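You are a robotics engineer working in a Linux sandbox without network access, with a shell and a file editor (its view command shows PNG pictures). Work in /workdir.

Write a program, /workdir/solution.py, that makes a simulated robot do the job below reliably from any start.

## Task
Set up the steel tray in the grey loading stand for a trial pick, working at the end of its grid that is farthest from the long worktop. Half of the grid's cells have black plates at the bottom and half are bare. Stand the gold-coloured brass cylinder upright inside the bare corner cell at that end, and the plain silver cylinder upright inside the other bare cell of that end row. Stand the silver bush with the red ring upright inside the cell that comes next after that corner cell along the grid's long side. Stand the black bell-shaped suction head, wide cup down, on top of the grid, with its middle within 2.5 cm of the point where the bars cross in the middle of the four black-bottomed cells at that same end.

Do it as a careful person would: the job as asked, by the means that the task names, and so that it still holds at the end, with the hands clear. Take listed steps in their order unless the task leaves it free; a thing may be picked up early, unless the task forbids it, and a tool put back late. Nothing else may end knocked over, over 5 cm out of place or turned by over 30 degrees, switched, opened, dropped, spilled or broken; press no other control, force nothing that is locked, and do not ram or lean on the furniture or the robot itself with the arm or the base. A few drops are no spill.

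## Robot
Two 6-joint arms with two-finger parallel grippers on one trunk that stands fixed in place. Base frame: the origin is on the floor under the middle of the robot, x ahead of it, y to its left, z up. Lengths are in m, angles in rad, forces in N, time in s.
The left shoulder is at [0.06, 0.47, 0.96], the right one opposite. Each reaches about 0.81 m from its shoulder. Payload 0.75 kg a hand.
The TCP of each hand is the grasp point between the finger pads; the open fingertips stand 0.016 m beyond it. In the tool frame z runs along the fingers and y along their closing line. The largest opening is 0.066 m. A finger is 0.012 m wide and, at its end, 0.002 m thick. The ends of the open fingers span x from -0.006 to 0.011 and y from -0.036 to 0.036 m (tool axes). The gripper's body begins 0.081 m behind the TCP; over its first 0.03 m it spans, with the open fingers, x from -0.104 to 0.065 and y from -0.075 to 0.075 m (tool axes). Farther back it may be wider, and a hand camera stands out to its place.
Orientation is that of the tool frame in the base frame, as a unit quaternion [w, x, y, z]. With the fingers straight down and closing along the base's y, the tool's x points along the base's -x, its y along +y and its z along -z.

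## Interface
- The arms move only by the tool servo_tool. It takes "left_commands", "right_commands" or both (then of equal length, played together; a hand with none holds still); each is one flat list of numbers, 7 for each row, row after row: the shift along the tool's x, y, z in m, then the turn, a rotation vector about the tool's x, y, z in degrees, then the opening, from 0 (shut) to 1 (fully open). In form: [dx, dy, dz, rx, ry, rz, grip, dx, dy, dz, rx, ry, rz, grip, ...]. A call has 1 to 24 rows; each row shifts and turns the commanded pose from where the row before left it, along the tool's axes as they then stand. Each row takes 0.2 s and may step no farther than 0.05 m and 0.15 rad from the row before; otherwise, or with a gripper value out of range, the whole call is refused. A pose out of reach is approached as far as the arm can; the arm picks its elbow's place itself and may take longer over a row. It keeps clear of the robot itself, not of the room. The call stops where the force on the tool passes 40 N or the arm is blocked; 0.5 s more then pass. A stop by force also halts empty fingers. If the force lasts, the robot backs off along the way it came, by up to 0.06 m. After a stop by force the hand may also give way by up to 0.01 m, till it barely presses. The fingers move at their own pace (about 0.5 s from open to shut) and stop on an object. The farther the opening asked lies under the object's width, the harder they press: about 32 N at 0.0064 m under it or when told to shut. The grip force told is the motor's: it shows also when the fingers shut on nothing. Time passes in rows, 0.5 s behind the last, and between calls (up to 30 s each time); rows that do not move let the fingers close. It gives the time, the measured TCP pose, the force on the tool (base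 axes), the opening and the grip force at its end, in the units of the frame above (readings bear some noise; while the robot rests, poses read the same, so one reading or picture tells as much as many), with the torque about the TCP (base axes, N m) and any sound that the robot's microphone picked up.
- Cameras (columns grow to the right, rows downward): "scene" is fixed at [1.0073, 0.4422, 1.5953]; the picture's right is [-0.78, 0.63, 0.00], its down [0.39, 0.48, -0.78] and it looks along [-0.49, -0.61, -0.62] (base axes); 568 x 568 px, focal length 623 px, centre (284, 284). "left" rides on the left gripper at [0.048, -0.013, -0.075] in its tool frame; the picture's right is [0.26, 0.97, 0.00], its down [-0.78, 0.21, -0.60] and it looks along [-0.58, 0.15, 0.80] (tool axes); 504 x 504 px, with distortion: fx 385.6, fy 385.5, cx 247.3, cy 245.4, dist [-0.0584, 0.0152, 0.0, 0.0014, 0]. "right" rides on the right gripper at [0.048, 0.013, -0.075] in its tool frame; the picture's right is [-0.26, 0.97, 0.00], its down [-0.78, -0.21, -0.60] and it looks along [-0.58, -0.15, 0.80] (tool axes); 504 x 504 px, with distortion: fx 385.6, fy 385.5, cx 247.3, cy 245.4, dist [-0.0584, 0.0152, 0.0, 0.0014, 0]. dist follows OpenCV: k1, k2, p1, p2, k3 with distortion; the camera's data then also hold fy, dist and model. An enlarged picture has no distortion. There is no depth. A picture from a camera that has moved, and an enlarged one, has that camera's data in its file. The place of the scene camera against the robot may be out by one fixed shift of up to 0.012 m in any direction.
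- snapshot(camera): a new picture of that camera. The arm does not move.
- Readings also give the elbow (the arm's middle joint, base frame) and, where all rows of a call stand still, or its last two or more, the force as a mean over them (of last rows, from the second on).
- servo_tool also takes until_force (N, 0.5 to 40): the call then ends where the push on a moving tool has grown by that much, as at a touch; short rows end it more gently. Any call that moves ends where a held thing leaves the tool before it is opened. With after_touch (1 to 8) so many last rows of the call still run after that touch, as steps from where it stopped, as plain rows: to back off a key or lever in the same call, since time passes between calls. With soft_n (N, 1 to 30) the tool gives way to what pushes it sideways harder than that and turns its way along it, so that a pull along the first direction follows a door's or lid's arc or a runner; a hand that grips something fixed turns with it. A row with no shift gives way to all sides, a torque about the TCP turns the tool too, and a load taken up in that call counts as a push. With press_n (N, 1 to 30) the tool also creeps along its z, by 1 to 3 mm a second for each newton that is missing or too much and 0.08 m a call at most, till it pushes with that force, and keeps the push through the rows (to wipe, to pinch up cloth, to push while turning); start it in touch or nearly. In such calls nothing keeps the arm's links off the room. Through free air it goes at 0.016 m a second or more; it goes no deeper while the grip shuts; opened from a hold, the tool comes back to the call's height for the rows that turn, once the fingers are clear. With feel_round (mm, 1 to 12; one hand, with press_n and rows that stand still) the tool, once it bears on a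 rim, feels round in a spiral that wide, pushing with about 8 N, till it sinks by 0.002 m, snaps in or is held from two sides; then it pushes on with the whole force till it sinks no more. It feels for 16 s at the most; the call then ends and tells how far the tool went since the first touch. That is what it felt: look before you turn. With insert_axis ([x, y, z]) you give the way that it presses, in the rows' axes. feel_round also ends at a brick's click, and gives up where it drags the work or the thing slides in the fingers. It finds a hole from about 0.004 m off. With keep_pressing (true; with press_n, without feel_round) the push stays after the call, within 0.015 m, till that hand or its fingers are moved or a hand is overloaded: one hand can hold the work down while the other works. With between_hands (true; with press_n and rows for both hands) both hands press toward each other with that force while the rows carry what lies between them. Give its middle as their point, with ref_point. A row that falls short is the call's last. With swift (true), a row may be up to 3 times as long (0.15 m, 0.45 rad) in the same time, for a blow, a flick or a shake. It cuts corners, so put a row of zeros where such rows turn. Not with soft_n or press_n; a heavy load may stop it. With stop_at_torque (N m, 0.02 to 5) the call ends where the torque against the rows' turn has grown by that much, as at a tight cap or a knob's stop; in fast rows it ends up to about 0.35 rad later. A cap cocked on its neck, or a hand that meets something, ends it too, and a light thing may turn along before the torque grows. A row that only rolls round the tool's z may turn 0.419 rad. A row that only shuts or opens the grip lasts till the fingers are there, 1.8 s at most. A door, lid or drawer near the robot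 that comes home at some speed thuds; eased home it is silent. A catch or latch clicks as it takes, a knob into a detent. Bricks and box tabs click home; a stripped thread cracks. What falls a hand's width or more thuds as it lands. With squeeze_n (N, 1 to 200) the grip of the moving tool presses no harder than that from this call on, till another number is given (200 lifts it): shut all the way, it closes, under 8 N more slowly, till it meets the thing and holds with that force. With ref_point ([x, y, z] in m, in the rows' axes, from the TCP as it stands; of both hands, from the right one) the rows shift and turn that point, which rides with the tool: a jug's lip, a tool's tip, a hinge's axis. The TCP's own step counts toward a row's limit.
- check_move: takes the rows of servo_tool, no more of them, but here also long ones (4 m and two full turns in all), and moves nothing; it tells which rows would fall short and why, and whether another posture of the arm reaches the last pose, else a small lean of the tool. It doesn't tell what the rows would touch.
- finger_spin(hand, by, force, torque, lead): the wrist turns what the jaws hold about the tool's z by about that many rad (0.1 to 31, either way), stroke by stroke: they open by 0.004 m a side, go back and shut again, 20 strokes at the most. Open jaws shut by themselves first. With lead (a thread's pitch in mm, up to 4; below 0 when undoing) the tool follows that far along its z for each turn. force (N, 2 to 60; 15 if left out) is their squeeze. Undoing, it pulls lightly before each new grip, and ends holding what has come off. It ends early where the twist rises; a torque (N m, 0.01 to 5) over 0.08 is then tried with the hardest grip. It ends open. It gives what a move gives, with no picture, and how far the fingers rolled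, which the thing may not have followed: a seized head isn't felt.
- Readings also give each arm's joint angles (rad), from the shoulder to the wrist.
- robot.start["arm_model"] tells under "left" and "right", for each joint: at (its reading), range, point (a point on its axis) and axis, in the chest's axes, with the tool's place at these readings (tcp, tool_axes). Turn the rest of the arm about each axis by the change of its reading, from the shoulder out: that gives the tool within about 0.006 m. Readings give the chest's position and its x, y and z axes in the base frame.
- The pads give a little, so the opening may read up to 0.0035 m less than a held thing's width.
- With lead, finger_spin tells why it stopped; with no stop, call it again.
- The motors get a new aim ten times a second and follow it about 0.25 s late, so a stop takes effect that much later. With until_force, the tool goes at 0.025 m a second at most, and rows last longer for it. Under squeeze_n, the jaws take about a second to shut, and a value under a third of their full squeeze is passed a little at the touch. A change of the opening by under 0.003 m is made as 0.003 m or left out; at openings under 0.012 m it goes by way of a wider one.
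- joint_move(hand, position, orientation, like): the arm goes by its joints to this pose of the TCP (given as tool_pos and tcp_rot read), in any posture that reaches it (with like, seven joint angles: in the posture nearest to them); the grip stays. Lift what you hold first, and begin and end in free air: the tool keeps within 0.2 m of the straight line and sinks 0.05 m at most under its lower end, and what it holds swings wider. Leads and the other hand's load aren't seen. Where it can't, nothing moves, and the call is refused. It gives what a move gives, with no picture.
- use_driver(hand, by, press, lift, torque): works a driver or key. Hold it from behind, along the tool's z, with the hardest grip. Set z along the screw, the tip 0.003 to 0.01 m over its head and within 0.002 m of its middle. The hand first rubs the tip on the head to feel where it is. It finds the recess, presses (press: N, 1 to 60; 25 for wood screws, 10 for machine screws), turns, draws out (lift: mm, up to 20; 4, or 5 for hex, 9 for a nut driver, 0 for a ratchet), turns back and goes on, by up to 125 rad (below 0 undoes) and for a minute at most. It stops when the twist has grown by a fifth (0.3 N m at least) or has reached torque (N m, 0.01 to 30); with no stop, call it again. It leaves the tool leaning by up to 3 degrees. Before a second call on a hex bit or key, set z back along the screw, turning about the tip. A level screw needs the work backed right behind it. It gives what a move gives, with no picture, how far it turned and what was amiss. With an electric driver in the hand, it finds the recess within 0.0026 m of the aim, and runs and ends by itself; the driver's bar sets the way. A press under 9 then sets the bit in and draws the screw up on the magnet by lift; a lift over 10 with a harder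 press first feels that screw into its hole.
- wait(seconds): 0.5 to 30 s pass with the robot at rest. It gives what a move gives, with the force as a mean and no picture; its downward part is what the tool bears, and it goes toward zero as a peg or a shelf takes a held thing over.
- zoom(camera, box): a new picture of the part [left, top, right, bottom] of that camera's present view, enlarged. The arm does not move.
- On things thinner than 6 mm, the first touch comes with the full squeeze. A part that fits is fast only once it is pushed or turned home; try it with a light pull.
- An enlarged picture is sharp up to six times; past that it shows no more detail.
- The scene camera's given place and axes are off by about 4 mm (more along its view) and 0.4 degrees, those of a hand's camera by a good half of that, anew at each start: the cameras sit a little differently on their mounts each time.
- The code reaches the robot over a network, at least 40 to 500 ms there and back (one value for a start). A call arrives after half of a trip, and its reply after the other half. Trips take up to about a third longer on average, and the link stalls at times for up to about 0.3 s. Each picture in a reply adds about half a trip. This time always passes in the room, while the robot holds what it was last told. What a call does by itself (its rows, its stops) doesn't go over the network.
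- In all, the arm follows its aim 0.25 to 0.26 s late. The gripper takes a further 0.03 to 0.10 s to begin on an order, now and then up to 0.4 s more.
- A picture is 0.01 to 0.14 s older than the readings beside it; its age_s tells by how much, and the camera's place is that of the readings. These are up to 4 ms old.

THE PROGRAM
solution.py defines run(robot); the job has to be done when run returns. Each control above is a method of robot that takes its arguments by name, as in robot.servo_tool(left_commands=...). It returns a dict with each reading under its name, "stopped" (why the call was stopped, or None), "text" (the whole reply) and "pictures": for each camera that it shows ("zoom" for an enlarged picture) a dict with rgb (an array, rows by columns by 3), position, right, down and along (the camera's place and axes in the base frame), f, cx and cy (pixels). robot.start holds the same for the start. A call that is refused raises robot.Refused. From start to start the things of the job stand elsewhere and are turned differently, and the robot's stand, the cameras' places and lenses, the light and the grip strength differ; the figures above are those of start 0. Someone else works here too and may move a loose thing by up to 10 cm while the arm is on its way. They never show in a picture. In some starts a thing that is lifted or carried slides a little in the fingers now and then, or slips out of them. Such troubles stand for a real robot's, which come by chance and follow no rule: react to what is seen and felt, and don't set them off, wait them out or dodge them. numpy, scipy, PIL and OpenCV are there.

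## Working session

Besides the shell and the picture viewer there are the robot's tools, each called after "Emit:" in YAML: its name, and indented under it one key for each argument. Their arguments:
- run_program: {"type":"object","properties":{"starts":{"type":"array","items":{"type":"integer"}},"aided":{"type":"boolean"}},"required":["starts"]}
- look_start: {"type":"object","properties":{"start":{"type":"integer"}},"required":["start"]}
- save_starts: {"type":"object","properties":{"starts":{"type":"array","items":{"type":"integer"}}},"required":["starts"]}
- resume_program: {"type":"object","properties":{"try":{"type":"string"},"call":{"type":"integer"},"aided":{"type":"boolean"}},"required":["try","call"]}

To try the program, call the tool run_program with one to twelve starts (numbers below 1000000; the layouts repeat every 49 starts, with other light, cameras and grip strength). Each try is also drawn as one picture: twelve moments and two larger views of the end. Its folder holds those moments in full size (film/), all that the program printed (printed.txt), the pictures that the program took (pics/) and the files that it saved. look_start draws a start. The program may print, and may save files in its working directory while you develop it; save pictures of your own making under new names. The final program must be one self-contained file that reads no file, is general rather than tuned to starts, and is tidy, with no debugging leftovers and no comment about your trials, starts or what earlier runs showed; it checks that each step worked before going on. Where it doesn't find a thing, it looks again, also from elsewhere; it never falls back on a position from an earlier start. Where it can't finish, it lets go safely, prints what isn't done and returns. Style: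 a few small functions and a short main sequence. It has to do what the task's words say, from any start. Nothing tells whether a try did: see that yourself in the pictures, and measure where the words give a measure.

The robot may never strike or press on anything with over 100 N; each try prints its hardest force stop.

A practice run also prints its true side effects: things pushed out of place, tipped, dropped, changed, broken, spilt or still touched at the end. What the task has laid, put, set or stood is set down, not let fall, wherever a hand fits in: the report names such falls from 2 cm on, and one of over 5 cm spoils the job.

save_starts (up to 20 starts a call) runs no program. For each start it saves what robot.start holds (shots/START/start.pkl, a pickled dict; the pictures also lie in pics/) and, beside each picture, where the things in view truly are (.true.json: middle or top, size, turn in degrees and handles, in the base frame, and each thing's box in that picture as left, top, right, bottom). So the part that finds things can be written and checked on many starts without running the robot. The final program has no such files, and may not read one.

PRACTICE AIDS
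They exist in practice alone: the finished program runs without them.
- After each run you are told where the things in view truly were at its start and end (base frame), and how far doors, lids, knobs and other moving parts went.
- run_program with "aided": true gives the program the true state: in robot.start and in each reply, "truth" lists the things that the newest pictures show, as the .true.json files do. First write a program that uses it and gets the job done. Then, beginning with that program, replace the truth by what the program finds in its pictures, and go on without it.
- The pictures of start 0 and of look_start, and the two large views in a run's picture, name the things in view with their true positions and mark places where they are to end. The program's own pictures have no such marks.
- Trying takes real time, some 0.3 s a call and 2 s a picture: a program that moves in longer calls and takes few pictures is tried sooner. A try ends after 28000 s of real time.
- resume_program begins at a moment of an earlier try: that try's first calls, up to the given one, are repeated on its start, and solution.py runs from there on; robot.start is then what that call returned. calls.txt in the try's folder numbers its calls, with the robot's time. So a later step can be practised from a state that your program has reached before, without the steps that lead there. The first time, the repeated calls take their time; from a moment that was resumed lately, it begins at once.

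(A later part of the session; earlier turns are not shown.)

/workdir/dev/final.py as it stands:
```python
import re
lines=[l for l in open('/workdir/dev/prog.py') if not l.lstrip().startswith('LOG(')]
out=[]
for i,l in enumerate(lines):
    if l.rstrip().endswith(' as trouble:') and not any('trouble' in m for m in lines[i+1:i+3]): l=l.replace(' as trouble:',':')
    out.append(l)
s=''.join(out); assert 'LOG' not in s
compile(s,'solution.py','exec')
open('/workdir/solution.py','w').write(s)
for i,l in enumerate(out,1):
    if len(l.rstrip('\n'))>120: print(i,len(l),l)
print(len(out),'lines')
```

```bash
cd /workdir && cp dev/prog.py dev/prog_v9.py && python dev/final.py && sed -n 1,420p solution.py
```

```text
1119 lines
"""Sets up the steel tray for a trial pick: three parts into cells of its grid, the suction head on top of it.

Things are found by fitting the edges of their known shapes to the pictures. The scene camera tells roughly where they
are; the hand's camera then measures them, and the grid, against the fingers. A part that cannot go straight to its
place, because it has fallen over or stands too far out, is first stood up on the rim of the stand.
"""
import itertools
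from collections import Counter, defaultdict, namedtuple
from functools import partial

import cv2
import numpy as np
from scipy.spatial.transform import Rotation

UP = np.array([0.0, 0.0, 1.0])

# Heights in the loading stand: its rim, the guide bars, the grid's top, the deck round the grid, the cells' floor.
RIM_Z, BAR_Z, GRID_Z, DECK_Z, FLOOR_Z = 0.860, 0.845, 0.840, 0.830, 0.795
PLATE_Z = 0.803

# The grid's frame lies in the middle of its top, with x along its long side and y toward the black half. The robot
# works from the stand's free end, so x points to the long worktop and the end to be set up is the one at -x.
PITCH, CELL = np.array([0.0665, 0.0655]), 0.058
FRAME = (0.0, -0.002), (0.224, 0.145)

# In that frame: the inner edges of the rim and the guide bars, and places by which a route passes the open corners.
RIM_X, RIM_Y, BAR_Y = -0.33, 0.22, 0.20
GATES = ((-0.38, 0.04), (-0.38, 0.27), (-0.2, 0.265), (-0.125, 0.262), (-0.133, 0.15), (-0.07, 0.2))

# The gripper, in the tool's frame: the middle of the pads, a finger's outline, the body as boxes (with a margin), and
# the side from which it comes to a part so that its camera sees that part.
FULL_OPENING = 0.066
PAD = np.array([0.0045, 0.0, 0.005])
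FINGER = np.array([[0.016, 0.013, -0.015], [0.009, 0.001, 0.016], [0.0002, 0.0, 0.016], [-0.0122, 0.0, -0.045]])
BODY = (((-0.042, -0.085, -0.11), (0.042, 0.085, -0.071)), ((0.055, -0.03, -0.11), (0.073, 0.03, -0.073)),
        ((-0.115, -0.035, -0.16), (-0.055, 0.035, -0.09)), ((-0.05, -0.05, -0.24), (0.05, 0.05, -0.15)))
BACK = np.array([0.4, 0.0, -1.35])

# The arm. With its wrist farther than STRETCH from the shoulder, the joints' friction reads as a force that stops it.
ARM_LENGTH, STRETCH, WRIST_TO_TCP, EASY_TILT = 0.606, 0.56, 0.2, np.radians(22)

# profile and rings are (radius, height) pairs: the part's wall, and the circles that show on it. grip is where the
# pads take it. colour tells whether it is gold, red-ringed, light and black; match is the least at which a search
# takes a thing for this part. goal is in cells of the grid.
Part = namedtuple("Part", "name side profile rings grip colour match goal goal_z")
MIDDLE, ANY = UP * 0.03, np.nan
CYLINDER = ((0.0175, 0.0), (0.0175, 0.0595))
LIP_RADIUS, END_RADIUS = 0.0186, 0.0173
BUSH = ((0.0173, 0.0), (0.0173, 0.034), (0.0127, 0.038), (0.0127, 0.0565))
BUSH_RINGS = ((0.005, 0.0), *BUSH[:2], (0.0127, 0.043), (0.0127, 0.048), (0.0127, 0.0565), (0.005, 0.057))
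BELL = ((0.028, 0.0), (0.028, 0.003), (0.0262, 0.009), (0.0222, 0.015), (0.018, 0.022), (0.015, 0.030),
        (0.0135, 0.038), (0.0135, 0.0475), (0.0283, 0.0476), (0.0283, 0.058))
BELL_RINGS = ((0.0245, -0.001), (0.028, 0.002), (0.0283, 0.0477), (0.0283, 0.058), (0.0062, 0.0635))
PARTS = (
    Part("brass cylinder", "right", CYLINDER, CYLINDER, 0.050, (1, ANY, ANY, ANY), 0.45, (-2.5, -1.5), FLOOR_Z),
    Part("silver cylinder", "right", CYLINDER, CYLINDER, 0.050, (0, 0, 1, ANY), 0.46, (-2.5, -0.5), FLOOR_Z),
    Part("red-ringed bush", "right", BUSH, BUSH_RINGS, 0.0515, (ANY, 1, ANY, ANY), 0.28, (-1.5, -1.5), FLOOR_Z),
    Part("suction head", "left", BELL, BELL_RINGS, 0.049, (ANY, ANY, ANY, 1), 0.36, (-2.0, 1.0), GRID_Z),
)
BRASS = PARTS[0]

# A fit counts from MATCH on. A cost from IMPOSSIBLE on rules a posture out. TRIES is how often a part is gone for.
MATCH, IMPOSSIBLE, TRIES = 0.35, 100, 12


class Trouble(Exception):
    """A step did not work out."""


# ---------------------------------------------------------------- geometry

def turn(rotation_vector):
    return Rotation.from_rotvec(rotation_vector).as_matrix()


def spin_between(R, S):
    return Rotation.from_matrix(R.T @ S).as_rotvec()


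def unit(v):
    return v / (np.linalg.norm(v, axis=-1, keepdims=True) + 1e-12)


def level(v):
    return v * [1, 1, 0]


def lattice(*ranges):
    return np.array(np.meshgrid(*ranges, indexing="ij")).reshape(len(ranges), -1).T


def align(a, b):
    """The smallest turn that takes direction a to b."""
    return turn(unit(np.cross(a, b) + [1e-9, 0, 0]) * np.arccos(np.clip(a @ b, -1, 1)))


def tool_axes(heading, tilt):
    """The tool's axes with the fingers down, then tilted toward that heading with the hand's camera underneath."""
    return Rotation.from_euler("ZY", np.stack(np.broadcast_arrays(heading, np.pi - tilt), -1)).as_matrix()


class Pose(namedtuple("Pose", "p R")):
    """A place and its axes; `a @ b` chains two of them, and calling one carries points out of its frame."""

    def __call__(self, points):
        return points @ self.R.T + self.p

    def __matmul__(self, other):
        return Pose(self(other.p), self.R @ other.R)

    def inverse(self):
        return Pose(-self.p @ self.R, self.R.T)

    @property
    def axis(self):
        return self.R[:, 2]


def upright(p):
    return Pose(np.array(p, float), np.eye(3))


def posed(middle, axis):
    """The pose of a part, whose origin is its foot, from its middle and its axis."""
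    return Pose(middle - MIDDLE[2] * axis, align(UP, axis))


def flipped(pose):
    return posed(pose(MIDDLE), -pose.axis)


def camera_pose(picture):
    axes = np.array([picture[k] for k in ("right", "down", "along")]).T
    return Pose(np.array(picture["position"], float), Rotation.from_matrix(axes).as_matrix())


# ---------------------------------------------------------------- pictures

class View:
    """A picture with its edges, taken by a camera at a known pose."""

    def __init__(self, picture, camera):
        self.picture, self.camera = picture, camera
        self.rgb = cv2.GaussianBlur(picture["rgb"].astype(np.float32), (0, 0), 0.8)
        self.size = np.array(self.rgb.shape[1::-1])
        tone = 16 * np.sqrt(self.rgb + 8)
        gx, gy = (cv2.Sobel(tone, cv2.CV_32F, *order) / 8 for order in ((1, 0), (0, 1)))
        xx, yy, xy = (gx * gx).mean(2), (gy * gy).mean(2), (gx * gy).mean(2)
        self.strength = np.sqrt(np.hypot(xx - yy, 2 * xy))
        self.angle = 0.5 * np.arctan2(2 * xy, xx - yy)
        v, u = np.indices(self.angle.shape, np.float32)
        beside = [cv2.remap(self.strength, u + k * np.cos(self.angle), v + k * np.sin(self.angle), cv2.INTER_LINEAR)
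                  for k in (-1, 1)]
        crest = (self.strength >= np.maximum(*beside)) * np.clip((self.strength - 0.8) / 3, 0, 1)
        self.crests = {0: np.stack([crest * np.cos(self.angle - k * np.pi / 12) ** 16 for k in range(12)])}

    def project(self, points):
        c = self.picture
        local = self.camera.inverse()(points)
        depth = np.maximum(local[..., 2], 0.01)
        x, y = local[..., 0] / depth, local[..., 1] / depth
        if c.get("dist") is not None:
            k1, k2, p1, p2 = c["dist"][:4]
            r2 = x * x + y * y
            gain = 1 + r2 * (k1 + k2 * r2)
            x, y = x * gain + 2 * p1 * x * y + p2 * (r2 + 2 * x * x), y * gain + 2 * p2 * x * y + p1 * (r2 + 2 * y * y)
        return np.stack([c["f"] * x + c["cx"] - 0.5, c.get("fy", c["f"]) * y + c["cy"] - 0.5], -1)

    def inside(self, uv):
        return ((uv > 1) & (uv < self.size - 2)).all(-1)

    def pixel(self, uv):
        ij = np.clip(np.rint(uv), 0, self.size - 1).astype(np.intp)
        return ij[..., 1], ij[..., 0]

    def trace(self, points, tangents):
        """Where edge points fall in the picture, and the edges' normals there."""
        uv = self.project(points)
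        return uv, unit(self.project(points + 1e-4 * tangents) - uv)[..., ::-1] * [-1, 1]

    def support(self, uv, normal, slack):
        """How clearly (0 to 1) the picture has an edge with that normal within `slack` pixels of each point."""
        if slack not in self.crests:
            spread = self.crests[0]
            for r in {int(np.ceil(share * slack)) for share in (0.4, 0.7, 1.0)}:
                disc = cv2.getStructuringElement(cv2.MORPH_ELLIPSE, (2 * r + 1, 2 * r + 1))
                grown = np.stack([cv2.dilate(layer, disc) for layer in self.crests[0]])
                spread = np.maximum(spread, grown * (1 - 0.5 * (r / (slack + 1)) ** 2))
            self.crests[slack] = spread
        layer = np.rint(np.arctan2(normal[..., 1], normal[..., 0]) * 12 / np.pi).astype(np.intp) % 12
        return self.crests[slack][(layer, *self.pixel(uv))] * self.inside(uv)

    def nearest_edges(self, uv, normal, reach):
        """For each point, how far along its normal the likeliest edge lies, and how much that edge counts."""
        steps = np.arange(-reach, reach + 0.1, 0.5)
        probe = (uv[:, None] + steps[:, None] * normal[:, None]).astype(np.float32)
        power = cv2.remap(self.strength, probe[..., 0], probe[..., 1], cv2.INTER_CUBIC).clip(0)
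        peak = (power > 1) & (power >= np.roll(power, 1, 1)) & (power > np.roll(power, -1, 1))
        peak[:, [0, -1]] = False
        aligned = np.cos(self.angle[self.pixel(probe)] - np.arctan2(normal[:, 1:], normal[:, :1])) ** 16
        merit = peak * self.inside(probe) * aligned * power / (power + 3) * np.exp(-0.5 * (steps / reach) ** 2)
        return steps[merit.argmax(1)], merit.max(1)


# ---------------------------------------------------------------- shapes

def radius_at(part, height):
    radii, heights = np.transpose(part.profile)
    return np.interp(height, heights, radii, 0, 0)


def part_solid(part, spacing):
    points = lattice(*[np.arange(-0.03, 0.031, spacing)] * 2, np.arange(0, 0.06, spacing))
    return points[np.hypot(points[:, 0], points[:, 1]) < radius_at(part, points[:, 2])]


def loose(width):
    """The opening that frees a part held at that width. Fingers on the bush's neck must clear its body as well."""
    return max(width, 2 * BUSH[0][0]) + 0.009


def finger_solid(*widths):
    depth, across, outer, side, width = lattice(np.geomspace(0.012, 0.1, 9) - 0.012, (-1, 1), (0, 1), (-1, 1), widths).T
    return np.c_[PAD[0] + across * (0.005 + 0.22 * depth), side * (width / 2 + outer * (0.003 + 0.3 * depth)),
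                 0.017 - depth]


def gripper_solid(width):
    boxes = [lattice(*[np.linspace(a, b, int((b - a) / 0.03) + 2) for a, b in zip(*box)]) for box in BODY]
    return np.vstack([finger_solid(width), *boxes])


def part_edges(part, eye, spacing=0.002):
    """The edges of a part that can be seen from `eye`, as points and tangents, all in the part's frame."""
    bearing, edges = np.arctan2(eye[1], eye[0]), []
    for r, z in part.rings:
        a = bearing + np.linspace(0, 2 * np.pi, int(2 * np.pi * r / spacing), endpoint=False)
        edges.append(np.c_[r * np.cos(a), r * np.sin(a), z + 0 * a, -np.sin(a), np.cos(a), 0 * a])
    for (r0, z0), (r1, z1) in zip(part.profile, part.profile[1:]):
        slope = (r1 - r0) / (z1 - z0)
        grazing = (r0 + slope * (eye[2] - z0)) / np.hypot(*eye[:2])
        z = np.arange(z0 + spacing / 2, z1, spacing)
        for a in bearing + np.arccos(grazing) * np.array([-1, 1]) if abs(grazing) < 1 else ():
            spoke = np.array([np.cos(a), np.sin(a)])
            edges.append(np.c_[np.outer(r0 + slope * (z - z0), spoke), z, np.tile([*slope * spoke, 1], (len(z), 1))])
    points, tangents = np.hsplit(np.vstack(edges), 2)
    rays = points[:, None] + unit(eye - points)[:, None] * np.arange(0.002, 0.08, 0.002)[:, None]
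    hidden = np.hypot(rays[..., 0], rays[..., 1]) < radius_at(part, rays[..., 2]) - 0.0004
    return points[~hidden.any(1)], tangents[~hidden.any(1)]


def finger_corners(width):
    return [(FINGER + [0, width / 2, 0]) * [1, side, 1] for side in (-1, 1)]


def finger_edges(width):
    edges = [np.c_[np.linspace(a, b, 20)[1:-1], np.tile(unit(b - a), (18, 1))]
             for corners in finger_corners(width) for a, b in zip(corners, corners[1:])]
    return np.hsplit(np.vstack(edges), 2)


def grid_edges(view, grid, covers=()):
    """The edges of the grid's top, evenly spread over the picture, but not in glare or behind the `covers`."""
    boxes = [(PITCH * cell, np.full(2, CELL / 2)) for cell in lattice(np.arange(-2.5, 3), np.arange(-1.5, 2))]
    edges = []
    for (middle, half), side, axis in itertools.product([*boxes, FRAME], (-1, 1), (0, 1)):
        along = np.arange(-half[axis], half[axis], 0.001)
        edge = np.tile([*middle, 0, 1 - axis, axis, 0], (len(along), 1))
        edge[:, axis] += along
        edge[:, 1 - axis] += side * half[1 - axis]
        edges.append(edge)
    points, tangents = np.hsplit(np.vstack(edges), 2)
    covered = cv2.erode((view.rgb.min(2) > 245).astype(np.uint8), np.ones((9, 9)))
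    for polygon in covers:
        cv2.fillConvexPoly(covered, cv2.convexHull(view.project(polygon).clip(-4000, 4000).astype(np.int32)), 1)
    uv = view.project(grid(points))
    length = np.linalg.norm(view.project(grid(points + 0.001 * tangents)) - uv, axis=1)
    run = np.cumsum(length * view.inside(uv) * (covered[view.pixel(uv)] == 0))
    kept = np.diff(run // 7, prepend=0) > 0
    return points[kept], tangents[kept]


class Terrain:
    """How high the stand, and the given parts on it, rise at each place."""
    STEP, SIZE = 0.002, 600

    def __init__(self, grid, poses):
        self.grid = grid
        xy = (np.moveaxis(np.indices((self.SIZE, self.SIZE)), 0, -1) - self.SIZE // 2) * self.STEP
        rim = (xy[..., 0] < RIM_X) | (np.abs(xy[..., 1]) > RIM_Y)
        cell = ((np.abs(xy % PITCH - PITCH / 2) < CELL / 2) & (np.abs(xy) < [3, 2] * PITCH)).all(-1)
        frame = (np.abs(xy - FRAME[0]) < FRAME[1]).all(-1)
        self.map = np.select([rim, np.abs(xy[..., 1]) > BAR_Y, cell, frame], [RIM_Z, BAR_Z, FLOOR_Z, GRID_Z], DECK_Z)
        for part, pose in poses.items():
            points = pose(part_solid(part, 0.0015))
            np.maximum.at(self.map, self.index(points), points[:, 2])
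        self.halo = cv2.dilate(self.map * (self.map > RIM_Z + 0.01), np.ones((15, 15))) + 0.018

    def index(self, points):
        ij = np.rint(self.grid.inverse()(points) / self.STEP).astype(np.intp) + self.SIZE // 2
        return ij[..., 0].clip(0, self.SIZE - 1), ij[..., 1].clip(0, self.SIZE - 1)

    def height(self, points, margin=0.0):
        """The greatest height within the margin round each point."""
        around = unit(lattice((-1, 0, 1), (-1, 0, 1), [0])) * margin if margin else [0]
        return np.max([self.map[self.index(points + d)] for d in around], 0)

    def gap(self, solid, margin=0.0):
        return (solid[..., 2] - self.height(solid, margin)).min(-1)

    def crowding(self, solid):
        """How deep the solid comes into a margin round the parts that rise above the rim."""
        return np.maximum(self.halo[self.index(solid)] - solid[..., 2], 0).max(-1)


# ---------------------------------------------------------------- fitting shapes to a picture

def nudged(pose, change, pivot):
    R = turn(change[3:])
    return Pose(pivot + R @ (pose.p - pivot) + change[:3], R @ pose.R)


def polish(view, edges, guess, doubt, pivot, change):
    """Robust least squares: improves a change (shift, turn) of the guess, and tells how well the edges then match."""
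    points, tangents = edges
    for reach in (8, 5, 3, 2, 2):
        pose = nudged(guess, change, pivot)
        uv, normal = view.trace(pose(points), tangents @ pose.R.T)
        offset, merit = view.nearest_edges(uv, normal, reach)
        slopes = np.array([((view.project(nudged(guess, change + d, pivot)(points)) - uv) * normal).sum(1)
                           for d in 1e-4 * np.eye(6)]) / 1e-4
        step = np.zeros(6)
        for _ in range(5):
            weighted = slopes * merit / (4 + 4 * ((offset - step @ slopes) / (0.3 * reach + 0.2)) ** 2)
            step = np.linalg.solve(weighted @ slopes.T + np.diag(doubt ** -2), weighted @ offset - change / doubt ** 2)
        change = change + step
    pose = nudged(guess, change, pivot)
    return change, view.support(*view.trace(pose(points), tangents @ pose.R.T), 1).mean()


def fit(view, edges, guess, doubt, pivot, tries=6000):
    """The pose near `guess` at which the edges match the picture best, and that match (0 to 1).

    doubt tells how far the guess may be off: along the three axes, and about them through `pivot`.
    """
    points, tangents = edges
    if len(points) < 20:
        return guess, 0.0
    rng, doubt = np.random.default_rng(tries), np.array(doubt) + 1e-7
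    few = rng.permutation(len(points))[:100]
    arms = guess(points[few]) - pivot
    normal = view.trace(arms + pivot, tangents[few] @ guess.R.T)[1]

    def merit(changes, slack):
        moved = arms @ turn(changes[:, 3:]).transpose(0, 2, 1) + pivot + changes[:, None, :3]
        return view.support(view.project(moved), normal, slack).mean(1) - 0.003 * ((changes / doubt) ** 2).sum(1)

    changes = rng.normal(size=(tries, 6)) * doubt
    for slack, keep in ((10, 200), (6, 100), (4, 50), (3, 6)):
        merits = np.concatenate([merit(batch, slack) for batch in np.array_split(changes, len(changes) // 2000 + 1)])
        best = changes[np.argsort(-merits)[:keep]]
        changes = np.repeat(best, tries // 2 // keep, 0)
        changes = np.vstack([best, changes + rng.normal(size=changes.shape) * doubt * 0.025 * slack])
    change, match = max((polish(view, edges, guess, doubt, pivot, c) for c in best), key=lambda result: result[1])
    return nudged(guess, change, pivot), match


def fit_part(view, part, pose, doubt):
    """The part's pose near the given one, which may be off by `doubt` (m), and how well its edges match there."""
    doubt = np.r_[np.broadcast_to(doubt, 3), [8 * np.max(doubt)] * 3]
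    for share, tries in ((1.0, 6000), (0.5, 600), (0.3, 300)):
        points, tangents = part_edges(part, pose.inverse()(view.camera.p))
        shown = view.inside(view.project(pose(points))) & (pose(points)[:, 2] > GRID_Z - 0.02)
        pose, match = fit(view, (points[shown], tangents[shown]), pose, share * doubt, pose(UP * 0.04), tries)
    return pose, match


def colour_match(view, part, pose, shifts=np.zeros((1, 3))):
    """How well (0 to 1) the colours agree with the part's, if it were at that pose plus each of the shifts."""
    eye = pose.inverse()(view.camera.p)
    a = np.arctan2(eye[1], eye[0]) + np.linspace(-0.9, 0.9, 5)

    def colours(*rings):
        points = np.vstack([np.c_[r * np.cos(a), r * np.sin(a), z + 0 * a] for r, z in rings])
        return np.moveaxis(view.rgb[view.pixel(view.project(pose(points) + shifts[:, None]))], -1, 0)

    wall = colours(*[(radius_at(part, z), z) for z in (0.026, 0.040, 0.047, 0.054)])
    r, g, b = wall[..., 5:]
    gold = ((np.minimum(r, g) - b) / (g + b + 20)).mean(1)
    r, g, b = colours((0.0127, 0.0455))
    red = ((r - g - 1.5 * np.maximum(g - b, 0)) / (r + g + 20)).mean(1)
    light = np.maximum(np.median(colours((0.011, 0.058)).max(0), 1), 1.6 * np.median(wall.max(0), 1))
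    darkest = np.percentile(wall.max(0), 25, axis=1)
    seen = np.clip([(gold - 0.08) / 0.12, (red - 0.06) / 0.12, (light - 100) / 50, (95 - darkest) / 30], 0, 1)
    return np.nanprod(1 - np.abs(seen.T - part.colour), axis=1)


Sighting = namedtuple("Sighting", "sure pose")


def recognise(view, part, guess, doubt):
    """Like fit_part, but the colours count as well."""
    pose, match = fit_part(view, part, guess, doubt)
    return Sighting(match * colour_match(view, part, pose)[0], pose)


def surest(sightings):
    return max(sightings, key=lambda sighting: sighting.sure, default=Sighting(0.0, None))


def spot(view, part, middles, axes=UP[None]):
    """The few poses, out of these middles and axes, at which the picture looks most as if the part were there."""
    slack = int(np.ceil(0.0013 * view.picture["f"] / np.linalg.norm(middles.mean(0) - view.camera.p) - 0.3))
    merit = np.zeros((len(middles), len(axes)))
    tiles = np.unique((middles - middles.min(0)) // 0.12, axis=0, return_inverse=True)[1].ravel()
    for tile, k in itertools.product(range(tiles.max() + 1), range(len(axes))):
        pose = posed(middles[tiles == tile].mean(0), axes[k])
        shifts = middles[tiles == tile] - pose(MIDDLE)
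        points, tangents = part_edges(part, pose.inverse()(view.camera.p), 0.004)
        normal = view.trace(pose(points), tangents @ pose.R.T)[1]
```

```bash
cd /workdir && sed -n 420,800p solution.py
```

```text
        normal = view.trace(pose(points), tangents @ pose.R.T)[1]
        shape = view.support(view.project(pose(points) + shifts[:, None]), normal, slack).mean(1)
        merit[tiles == tile, k] = shape * (0.3 + 0.7 * colour_match(view, part, pose, shifts))
    enough = 0.6 * merit.max()
    for _ in range(4):
        i, k = np.unravel_index(merit.argmax(), merit.shape)
        if merit[i, k] >= enough:
            yield posed(middles[i], axes[k])
        merit[np.ix_(np.linalg.norm(middles - middles[i], axis=1) < 0.025, axes @ axes[k] > 0.85)] = 0


def shows_its_button(view, pose):
    """The suction head's two ends look alike, but for the bright button: is that seen where this pose has it?"""
    eye = pose.inverse()(view.camera.p)
    end = lattice((-0.002, 0.002), (-0.002, 0.002), [0.0635 if eye[2] > 0 else 0])
    return (view.rgb[view.pixel(view.project(pose(end)))].max() > 90) == (eye[2] > 0)


def foot_ring(view, pose, radius):
    """How clearly (0 to 1) a cylinder's foot ends in an edge of that radius."""
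    points, tangents = part_edges(BRASS._replace(rings=((radius, 0.0004),)), pose.inverse()(view.camera.p), 0.0007)
    points, tangents = points[tangents[:, 2] == 0], tangents[tangents[:, 2] == 0]
    if not len(points):
        return 0.0
    uv, normal = view.trace(pose(points), tangents @ pose.R.T)
    weight = ((view.project(pose(points * [1.05, 1.05, 1])) - uv) * normal).sum(1) ** 2
    probe = view.project(pose(points + UP * np.linspace(-0.0015, 0.0015, 13)[:, None, None])).astype(np.float32)
    power = cv2.remap(view.strength, probe[..., 0], probe[..., 1], cv2.INTER_LINEAR)
    aligned = np.cos(view.angle[view.pixel(probe)] - np.arctan2(normal[:, 1], normal[:, 0])) ** 8
    return np.average(aligned * power / (power + 4), 1, weight + 1e-9).max()


def lip_at_foot(view, pose):
    """The brass cylinder has a thin lip round its foot. Above 0 if it shows there rather than at this pose's top."""
    pose, match = fit_part(view, BRASS, pose, 0.005)
    foot, top = (foot_ring(view, p, LIP_RADIUS) - foot_ring(view, p, END_RADIUS) for p in (pose, flipped(pose)))
    return (foot - top) * (match > BRASS.match)


def recognise_fallen(view, part, near):
    """Finds the part near that point, whichever way it lies."""
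    z = np.linspace(1, -1, 500)[:275 if part.profile == CYLINDER else None]
    bearing = np.arange(len(z)) * np.pi * (3 - np.sqrt(5))
    axes = np.c_[np.sqrt(1 - z * z) * np.cos(bearing), np.sqrt(1 - z * z) * np.sin(bearing), z]
    middles = near + lattice(*[np.arange(-0.026, 0.027, 0.002)] * 2, [0]) @ view.camera.R.T
    found = [recognise(view, part, guess, 0.008) for guess in spot(view, part, middles, axes)]
    found += [recognise(view, part, sighting.pose, 0.012) for sighting in found]
    return surest(sighting for sighting in found if part.profile != BELL or shows_its_button(view, sighting.pose))


# ---------------------------------------------------------------- the scene camera

class Scene:
    """The fixed camera. It finds the grid first, which also tells how far its own height is off."""

    def __init__(self, robot):
        self.robot, self.shift = robot, np.zeros(3)
        self.refresh()
        self.grid = self.find_grid()
        self.stand, self.before = Terrain(self.grid, {}), self.whole
        self.poses, self.misses = {}, defaultdict(list)

    def view(self, picture):
        return View(picture, upright(self.shift) @ camera_pose(picture))

    def refresh(self):
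        self.whole = self.view(self.robot.snapshot(camera="scene")["pictures"]["scene"])

    def zoom(self, point, radius):
        size = self.whole.size[0]
        half = radius * self.whole.picture["f"] / np.linalg.norm(point - self.whole.camera.p)
        half = int(np.clip(half, size / 12, size / 2))
        u, v = np.clip(self.whole.project(point), half, size - half).astype(int).tolist()
        reply = self.robot.zoom(camera="scene", box=[u - half, v - half, u + half, v + half])
        return self.view(reply["pictures"]["zoom"])

    def likeliest_tray(self, places, R):
        """The place at which black plates show best under one half of a bright grid, and how well (-1 to 1)."""
        view = self.whole
        darkest = cv2.blur(cv2.erode(np.log(view.rgb.max(2) + 10), np.ones((7, 7))), (5, 5))
        top = lattice(np.arange(-0.24, 0.25, 0.02), np.arange(-0.16, 0.17, 0.02), [0])
        eye = ((view.camera.p - places) @ R)[:, None]
        bottom = (top + (top - eye) * (GRID_Z - PLATE_Z) / eye[..., 2:])[..., :2]
        black = (np.abs(top[:, :2]) < [3, 2] * PITCH - 0.004).all(-1)
        black = black & (np.abs(bottom - [0, 1] * PITCH) < [3, 1] * PITCH).all(-1)
        uv = view.project(places[:, None] + top @ R.T)
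        shown = view.inside(uv)
        a, b = (unit(shown * (q - (q * shown).sum(1, keepdims=True) / (shown.sum(1, keepdims=True) + 1e-6)))
                for q in (-darkest[view.pixel(uv)], black))
        likeness = (a * b).sum(1) * (shown.mean(1) > 0.6)
        return likeness.max(), Pose(places[likeness.argmax()], R)

    def find_grid(self):
        places = lattice(np.arange(0.4, 1.0, 0.012), np.arange(-0.4, 0.4, 0.012), [GRID_Z])
        neighbours = lattice([-1, 0, 1], [-1, 0, 1], [0]) * [*PITCH, 0]
        for radius in (0.2, 0.16, 0.25):
            turns = turn(np.outer(np.radians(np.arange(-20, 21, 5)), UP))
            grid = max((self.likeliest_tray(places, R) for R in turns), key=lambda found: found[0])[1]
            view = self.zoom(grid(np.array([-0.06, 0, 0])), radius)
            grid, match = fit(view, grid_edges(view, grid), grid, [0.015, 0.015, 0.004, 0, 0, 0.05], grid.p, 20000)
            grid = self.likeliest_tray(grid(neighbours), grid.R)[1]
            self.shift += UP * (GRID_Z - grid.p[2]) * (match > MATCH)
            self.refresh()
            if match > MATCH:
                return Pose(level(grid.p) + UP * GRID_Z, grid.R)
        raise Trouble("the grid was not found")

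    def places(self, step):
        """Where the middle of a part can be on the stand."""
        places = self.grid(lattice(np.arange(-0.45, 0.25, step), np.arange(-0.34, 0.34, step), [0]))
        return level(places) + np.outer(self.stand.height(places), UP) + MIDDLE

    def rim_places(self):
        places = self.places(0.002)
        return places[places[:, 2] > RIM_Z + 0.01] * [1, 1, 0] + UP * RIM_Z + MIDDLE

    def inspect(self, part, guess):
        return recognise(self.zoom(guess(MIDDLE), 0.07), part, guess, (0.005, 0.005, 0))

    def where_it_was(self, part):
        return [self.inspect(part, self.poses[part])] if part in self.poses else []

    def on_the_rim(self, part):
        return [self.inspect(part, guess) for guess in spot(self.whole, part, self.rim_places())]

    def where_it_changed(self, part):
        change = np.abs(np.sqrt(self.whole.rgb + 8) - np.sqrt(self.before.rgb + 8)).max(2)
        places = self.places(0.005)
        uv = self.whole.project(places)
        merit = cv2.GaussianBlur(np.clip(change - 0.3, 0, 1), (0, 0), 8)[self.whole.pixel(uv)] * self.whole.inside(uv)
        for _ in range(8):
            near = places[merit.argmax()]
            if merit.max() > 0.4:
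                yield recognise_fallen(self.zoom(near, 0.07), part, near)
            merit[np.linalg.norm((places - near) * [1, 1, 2], axis=1) < 0.05] = 0

    def toppled_there(self, part):
        for near in [self.poses[part](MIDDLE)] if part in self.poses else []:
            yield recognise_fallen(self.zoom(near, 0.07), part, near)

    def find(self, part, searches):
        """Tries these searches till one is sure of the part; notes its pose, and tells whether it was found."""
        best = surest([])
        for search in searches:
            if best.sure < part.match + 0.08:
                best = surest([best, *(self.weighed(part, *seen) for seen in search(part) if seen.pose)])
        if best.sure > part.match:
            self.poses[part] = self.right_way_up(part, best.pose)
        return best.sure > part.match

    def weighed(self, part, sure, pose):
        """A sighting counts less inside the stand, and not at all in another part or where two picks have missed."""
        def near(other):
            return np.linalg.norm(other(MIDDLE) - pose(MIDDLE)) < 0.027

        solid = pose(part_solid(part, 0.005))
        buried = (solid[:, 2] < self.stand.height(solid) - 0.008).mean()
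        taken = any(near(there) for other, there in self.poses.items() if other is not part)
        misses = sum(near(there) and abs(there.axis @ pose.axis) > 0.9 for there in self.misses[part])
        return Sighting(sure * (1 - 2 * buried) * (not taken and misses < 2), pose)

    def right_way_up(self, part, pose):
        """A cylinder's outline has like ends. Its top is the end that was so before, or the one that fell forward."""
        before = self.poses.get(part, pose)
        top = 4 * level(before.axis) + UP + 0.4 * unit(level(self.goal(part).p - before.p))
        return flipped(pose) if part.profile == CYLINDER and pose.axis @ top < 0 else pose

    def terrain(self, without):
        return Terrain(self.grid, {part: pose for part, pose in self.poses.items() if part is not without})

    def goal(self, part):
        return upright(self.grid(np.array([*PITCH * part.goal, part.goal_z - GRID_Z])))

    def in_place(self, part):
        pose = self.poses.get(part)
        return bool(pose) and pose.axis[2] > 0.99 and np.abs(pose.p - self.goal(part).p).max() < 0.014


# ---------------------------------------------------------------- an arm

class Hand:
    """One arm with its camera. Its poses are the motors' readings, put right by what the camera saw of the grid."""

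    def __init__(self, robot, side):
        self.robot, self.side, self.opening = robot, side, FULL_OPENING
        self.shoulder = np.add(robot.start["chest position"], robot.start["arm_model"][side]["point"][1])
        self.offset, self.twist, self.mount_error = np.zeros(3), np.eye(3), upright([0, 0, 0])
        self.surveyed = False
        self.read(robot.start)
        self.command = self.reading
        self.mount = self.reading.inverse() @ camera_pose(robot.start["pictures"][side])

    def read(self, reply):
        w, x, y, z = reply[self.side + "_tcp_rot"]
        self.reading = Pose(np.array(reply[self.side + "_tool_pos"]), Rotation.from_quat([x, y, z, w]).as_matrix())
        self.width, self.squeezing = reply[self.side + "_gripper_width"], reply[self.side + "_grip_force"] > 5

    @property
    def pose(self):
        return Pose(self.reading.p + self.offset, self.reading.R @ self.twist)

    @property
    def aim(self):
        return self.command.p + self.offset

    def outward(self, point):
        return unit(level(point - self.shoulder))

    def distance(self, point):
        return np.linalg.norm(level(point - self.shoulder), axis=-1)

    def leaning(self, point, tilt):
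        out = self.outward(point)
        return tool_axes(np.arctan2(out[..., 1], out[..., 0]), tilt)

    def effort(self, p, R, stretch=STRETCH):
        """What these tool poses cost: their turn from the easiest posture, and the wrist's reach beyond `stretch`.

        The wrist can neither be straight nor bend over backward, nor roll all the way round.
        """
        fingers = R @ self.twist[2]
        wrist = p - self.offset - WRIST_TO_TCP * fingers - self.shoulder
        reach = np.linalg.norm(wrist, axis=-1)
        forearm_slope = np.arcsin(wrist[..., 2] / reach) - np.arccos(np.minimum(reach / ARM_LENGTH, 1))
        ahead, down = (fingers * unit(level(wrist))).sum(-1), -fingers[..., 2]
        bent = ahead * np.sin(forearm_slope) + down * np.cos(forearm_slope)
        straight = ahead * np.cos(forearm_slope) - down * np.sin(forearm_slope)
        angle = np.arccos(np.clip(((self.leaning(p, EASY_TILT) * R).sum((-2, -1)) - 1) / 2, -1, 1))
        barred = (reach > 0.595) | (angle > 2.3) | (down < 0.35)
        barred |= (bent < 0.12) | (straight > 0.965) | (straight < -0.4)
        return angle + 40 * np.maximum(reach - stretch, 0) + 12 * np.maximum(0.8 - down, 0) ** 2 + IMPOSSIBLE * barred

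    def posture(self, point, tilt=EASY_TILT, stretch=STRETCH):
        """The tool's axes at that point, leaning outward as nearly by `tilt` as the arm can."""
        tilts = np.radians(np.arange(10, 65))
        R = self.leaning(point, tilts)
        return R[np.argmin(self.effort(point, R, stretch) + 2 * np.abs(tilts - tilt))]

    def servo(self, rows, **how):
        """Plays the rows; tells whether the arm could follow them all."""
        reply = self.robot.servo_tool(**{self.side + "_commands": np.ravel(rows).tolist()}, **how)
        self.read(reply)
        if reply["stopped"] or "out of reach" in reply["text"]:
            self.command = self.reading
        if reply["stopped"]:
            raise Trouble(reply["stopped"])
        return "out of reach" not in reply["text"]

    def move(self, p, R=None, opening=None, step=0.03):
        """Moves the aim along a straight line. The soft arm comes to rest up to a centimetre or two off it."""
        start = self.command
        self.command = Pose(p - self.offset, start.R if R is None else R @ self.twist.T)
        self.opening = self.opening if opening is None else min(opening, FULL_OPENING)
        shift, spin = self.command.p - start.p, spin_between(start.R, self.command.R)
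        n = int(max(np.linalg.norm(shift) / step, np.linalg.norm(spin) / 0.11)) + 1
        rows = [[*shift @ start.R @ turn(spin * i / n) / n, *np.degrees(spin / n), self.opening / FULL_OPENING]
                for i in range(n)]
        return all(self.servo(rows[first:first + 24]) for first in range(0, n, 24))

    def shift(self, by, **how):
        self.move(self.aim + by, **how)

    def grip(self, opening):
        self.move(self.aim, opening=opening)

    def rise(self, z):
        """Goes straight up till the tool is at least that high, leaning outward as far as spares the elbow."""
        if self.pose.p[2] < z:
            top, leans = level(self.aim) + UP * (z + 0.012), np.radians(np.arange(20))
            R = turn(np.outer(leans, np.cross(self.outward(top), UP))) @ self.command.R @ self.twist
            self.move(top + 0.002 * self.outward(top), R[np.argmin(self.effort(top, R) + 2 * leans)], step=0.012)
        for _ in range(3):
            if self.pose.p[2] < z - 0.004:
                self.shift(UP * (z - self.pose.p[2]), step=0.012)

    def touch_down(self, steps):
        """Sinks till the tool lags behind its aim, because what it holds has met the ground; then eases off."""
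        lag = self.pose.p[2] - self.aim[2]
        for _ in range(steps):
            self.shift(-UP * 0.004)
            if self.pose.p[2] - self.aim[2] > lag + 0.0045:
                break
        self.move(level(self.aim) + UP * (self.pose.p[2] - lag - 0.002))

    def park(self):
        spot = self.shoulder * [1, 0.9, 1] + [0.21, 0, 0.11]
        R = self.leaning(spot, 0.2)
        self.rise(RIM_Z + 0.11 + 0.03 * np.linalg.norm(spin_between(self.pose.R, self.posture(self.pose.p))))
        if not self.move(spot, R, FULL_OPENING, step=0.04):
            x, y, z, w = Rotation.from_matrix(R).as_quat().tolist()
            self.read(self.robot.joint_move(hand=self.side, position=spot.tolist(), orientation=[w, x, y, z]))
            self.command = Pose(spot, R)
        # Drawn in and empty, the arm follows closely. If it seems not to, the robot has moved its aim by itself.
        if np.linalg.norm(spin_between(self.command.R, self.reading.R)) > 0.04:
            self.command = self.reading

    def look(self):
        picture = self.robot.snapshot(camera=self.side)["pictures"][self.side]
        self.reading = camera_pose(picture) @ self.mount.inverse()
        return View(picture, self.pose @ self.mount_error @ self.mount)

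    def find_fingers(self, view):
        """Learns from the open fingers in the picture how the camera really sits on the hand."""
        seen, match = fit(view, finger_edges(self.width), self.pose, [0.003] * 6, self.pose.p)
        if match > MATCH:
            self.mount_error = seen.inverse() @ self.pose @ self.mount_error
            view.camera = self.pose @ self.mount_error @ self.mount
        return match > MATCH

    def find_grid(self, view, grid, doubt, covers=()):
        """Learns from the grid in the picture where the hand really is."""
        behind = np.array([[0.03, 0.04, -0.06], [-0.015, 0.03, -0.06]])
        fingers = [self.pose(np.vstack([corners, (behind + [0, self.width / 2, 0]) * [1, side, 1]]))
                   for side, corners in zip((-1, 1), finger_corners(self.width))]
        edges = grid_edges(view, grid, [*fingers, *covers])
        seen, match = fit(view, edges, grid, [doubt] * 3 + [5 * doubt] * 3, self.pose.p, int(5e8 * doubt ** 2))
        if match < MATCH or len(edges[0]) < 120:
            return False
        # A bar's two edges look alike, so that fit may be off by a bar's width.
        shifts = lattice((-1, 0, 1), (-1, 0, 1), [0]) * [*PITCH - CELL, 0]
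        fits = [fit(view, edges, seen @ upright(d), [0.0015] * 3 + [0.008] * 3, self.pose.p, 600) for d in shifts]
        seen = max(fits, key=lambda found: found[1])[0]
        true = grid @ seen.inverse() @ self.pose
        self.offset, self.twist = true.p - self.reading.p, self.reading.R.T @ true.R
        view.camera = self.pose @ self.mount_error @ self.mount
        return True

    def hover(self, point, back=0.09, height=0.15):
        """Looks at a point from above and behind."""
        spot = level(point) - back * self.outward(point) + UP * (max(point[2] - 0.03, GRID_Z) + height)
        self.move(spot + UP * 0.025, self.posture(spot + UP * 0.03), FULL_OPENING)
        self.move(spot)
        return self.look()


# ---------------------------------------------------------------- looking with the hands

def survey(hand, scene):
    """Looks at the grid with the empty hand, to learn how far its readings are off."""
    goal = scene.goal(next(part for part in PARTS if part.side == hand.side))
    for back, height in ((0.09, 0.15), (0.13, 0.18), (0.06, 0.13)):
        if not hand.surveyed:
            view = hand.hover(goal.p, back, height)
            hand.surveyed = hand.find_fingers(view) and hand.find_grid(view, scene.grid, 0.01)
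    if not hand.surveyed:
        raise Trouble("the hand's camera did not find the grid")


def along_the_rim(hand, scene, part):
    """Looks for a part along the hand's side of the rim."""
    survey(hand, scene)
    places = scene.rim_places()
    for x, y in ((-0.38, 0.02), (-0.38, 0.2), (-0.22, 0.27), (-0.04, 0.27)):
        middle = scene.grid(np.array([x, np.copysign(y, hand.shoulder[1]), 0.05]))
        view = hand.hover(middle, 0.16, 0.17)
        near = places[np.linalg.norm(places - middle, axis=1) < 0.13]
        yield surest(recognise(view, part, guess, (0.005, 0.005, 0.003)) for guess in spot(view, part, near))
    hand.park()


def close_view(hand, scene, part):
    """A picture from close by of the place where the part was last."""
    survey(hand, scene)
    view = hand.hover(scene.poses[part](MIDDLE), 0.1, 0.12)
    hand.find_grid(view, scene.grid, 0.005)
    return view


def from_above(hand, scene, part):
    """Looks for a part that has been set in its place, where another part may hide it from the scene camera."""
    if scene.in_place(part):
        yield recognise(close_view(hand, scene, part), part, scene.poses[part], (0.005, 0.005, 0.002))
        hand.park()


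def find_part(hand, scene, part):
    """Looks for a part where it is likeliest, then all over the stand, then with the hand; tells if it was seen."""
    searches = ((scene.where_it_was, partial(from_above, hand, scene), scene.on_the_rim),
                (scene.where_it_changed, scene.toppled_there), (partial(along_the_rim, hand, scene),))
    if any(scene.find(part, group) for group in searches):
        return True
```

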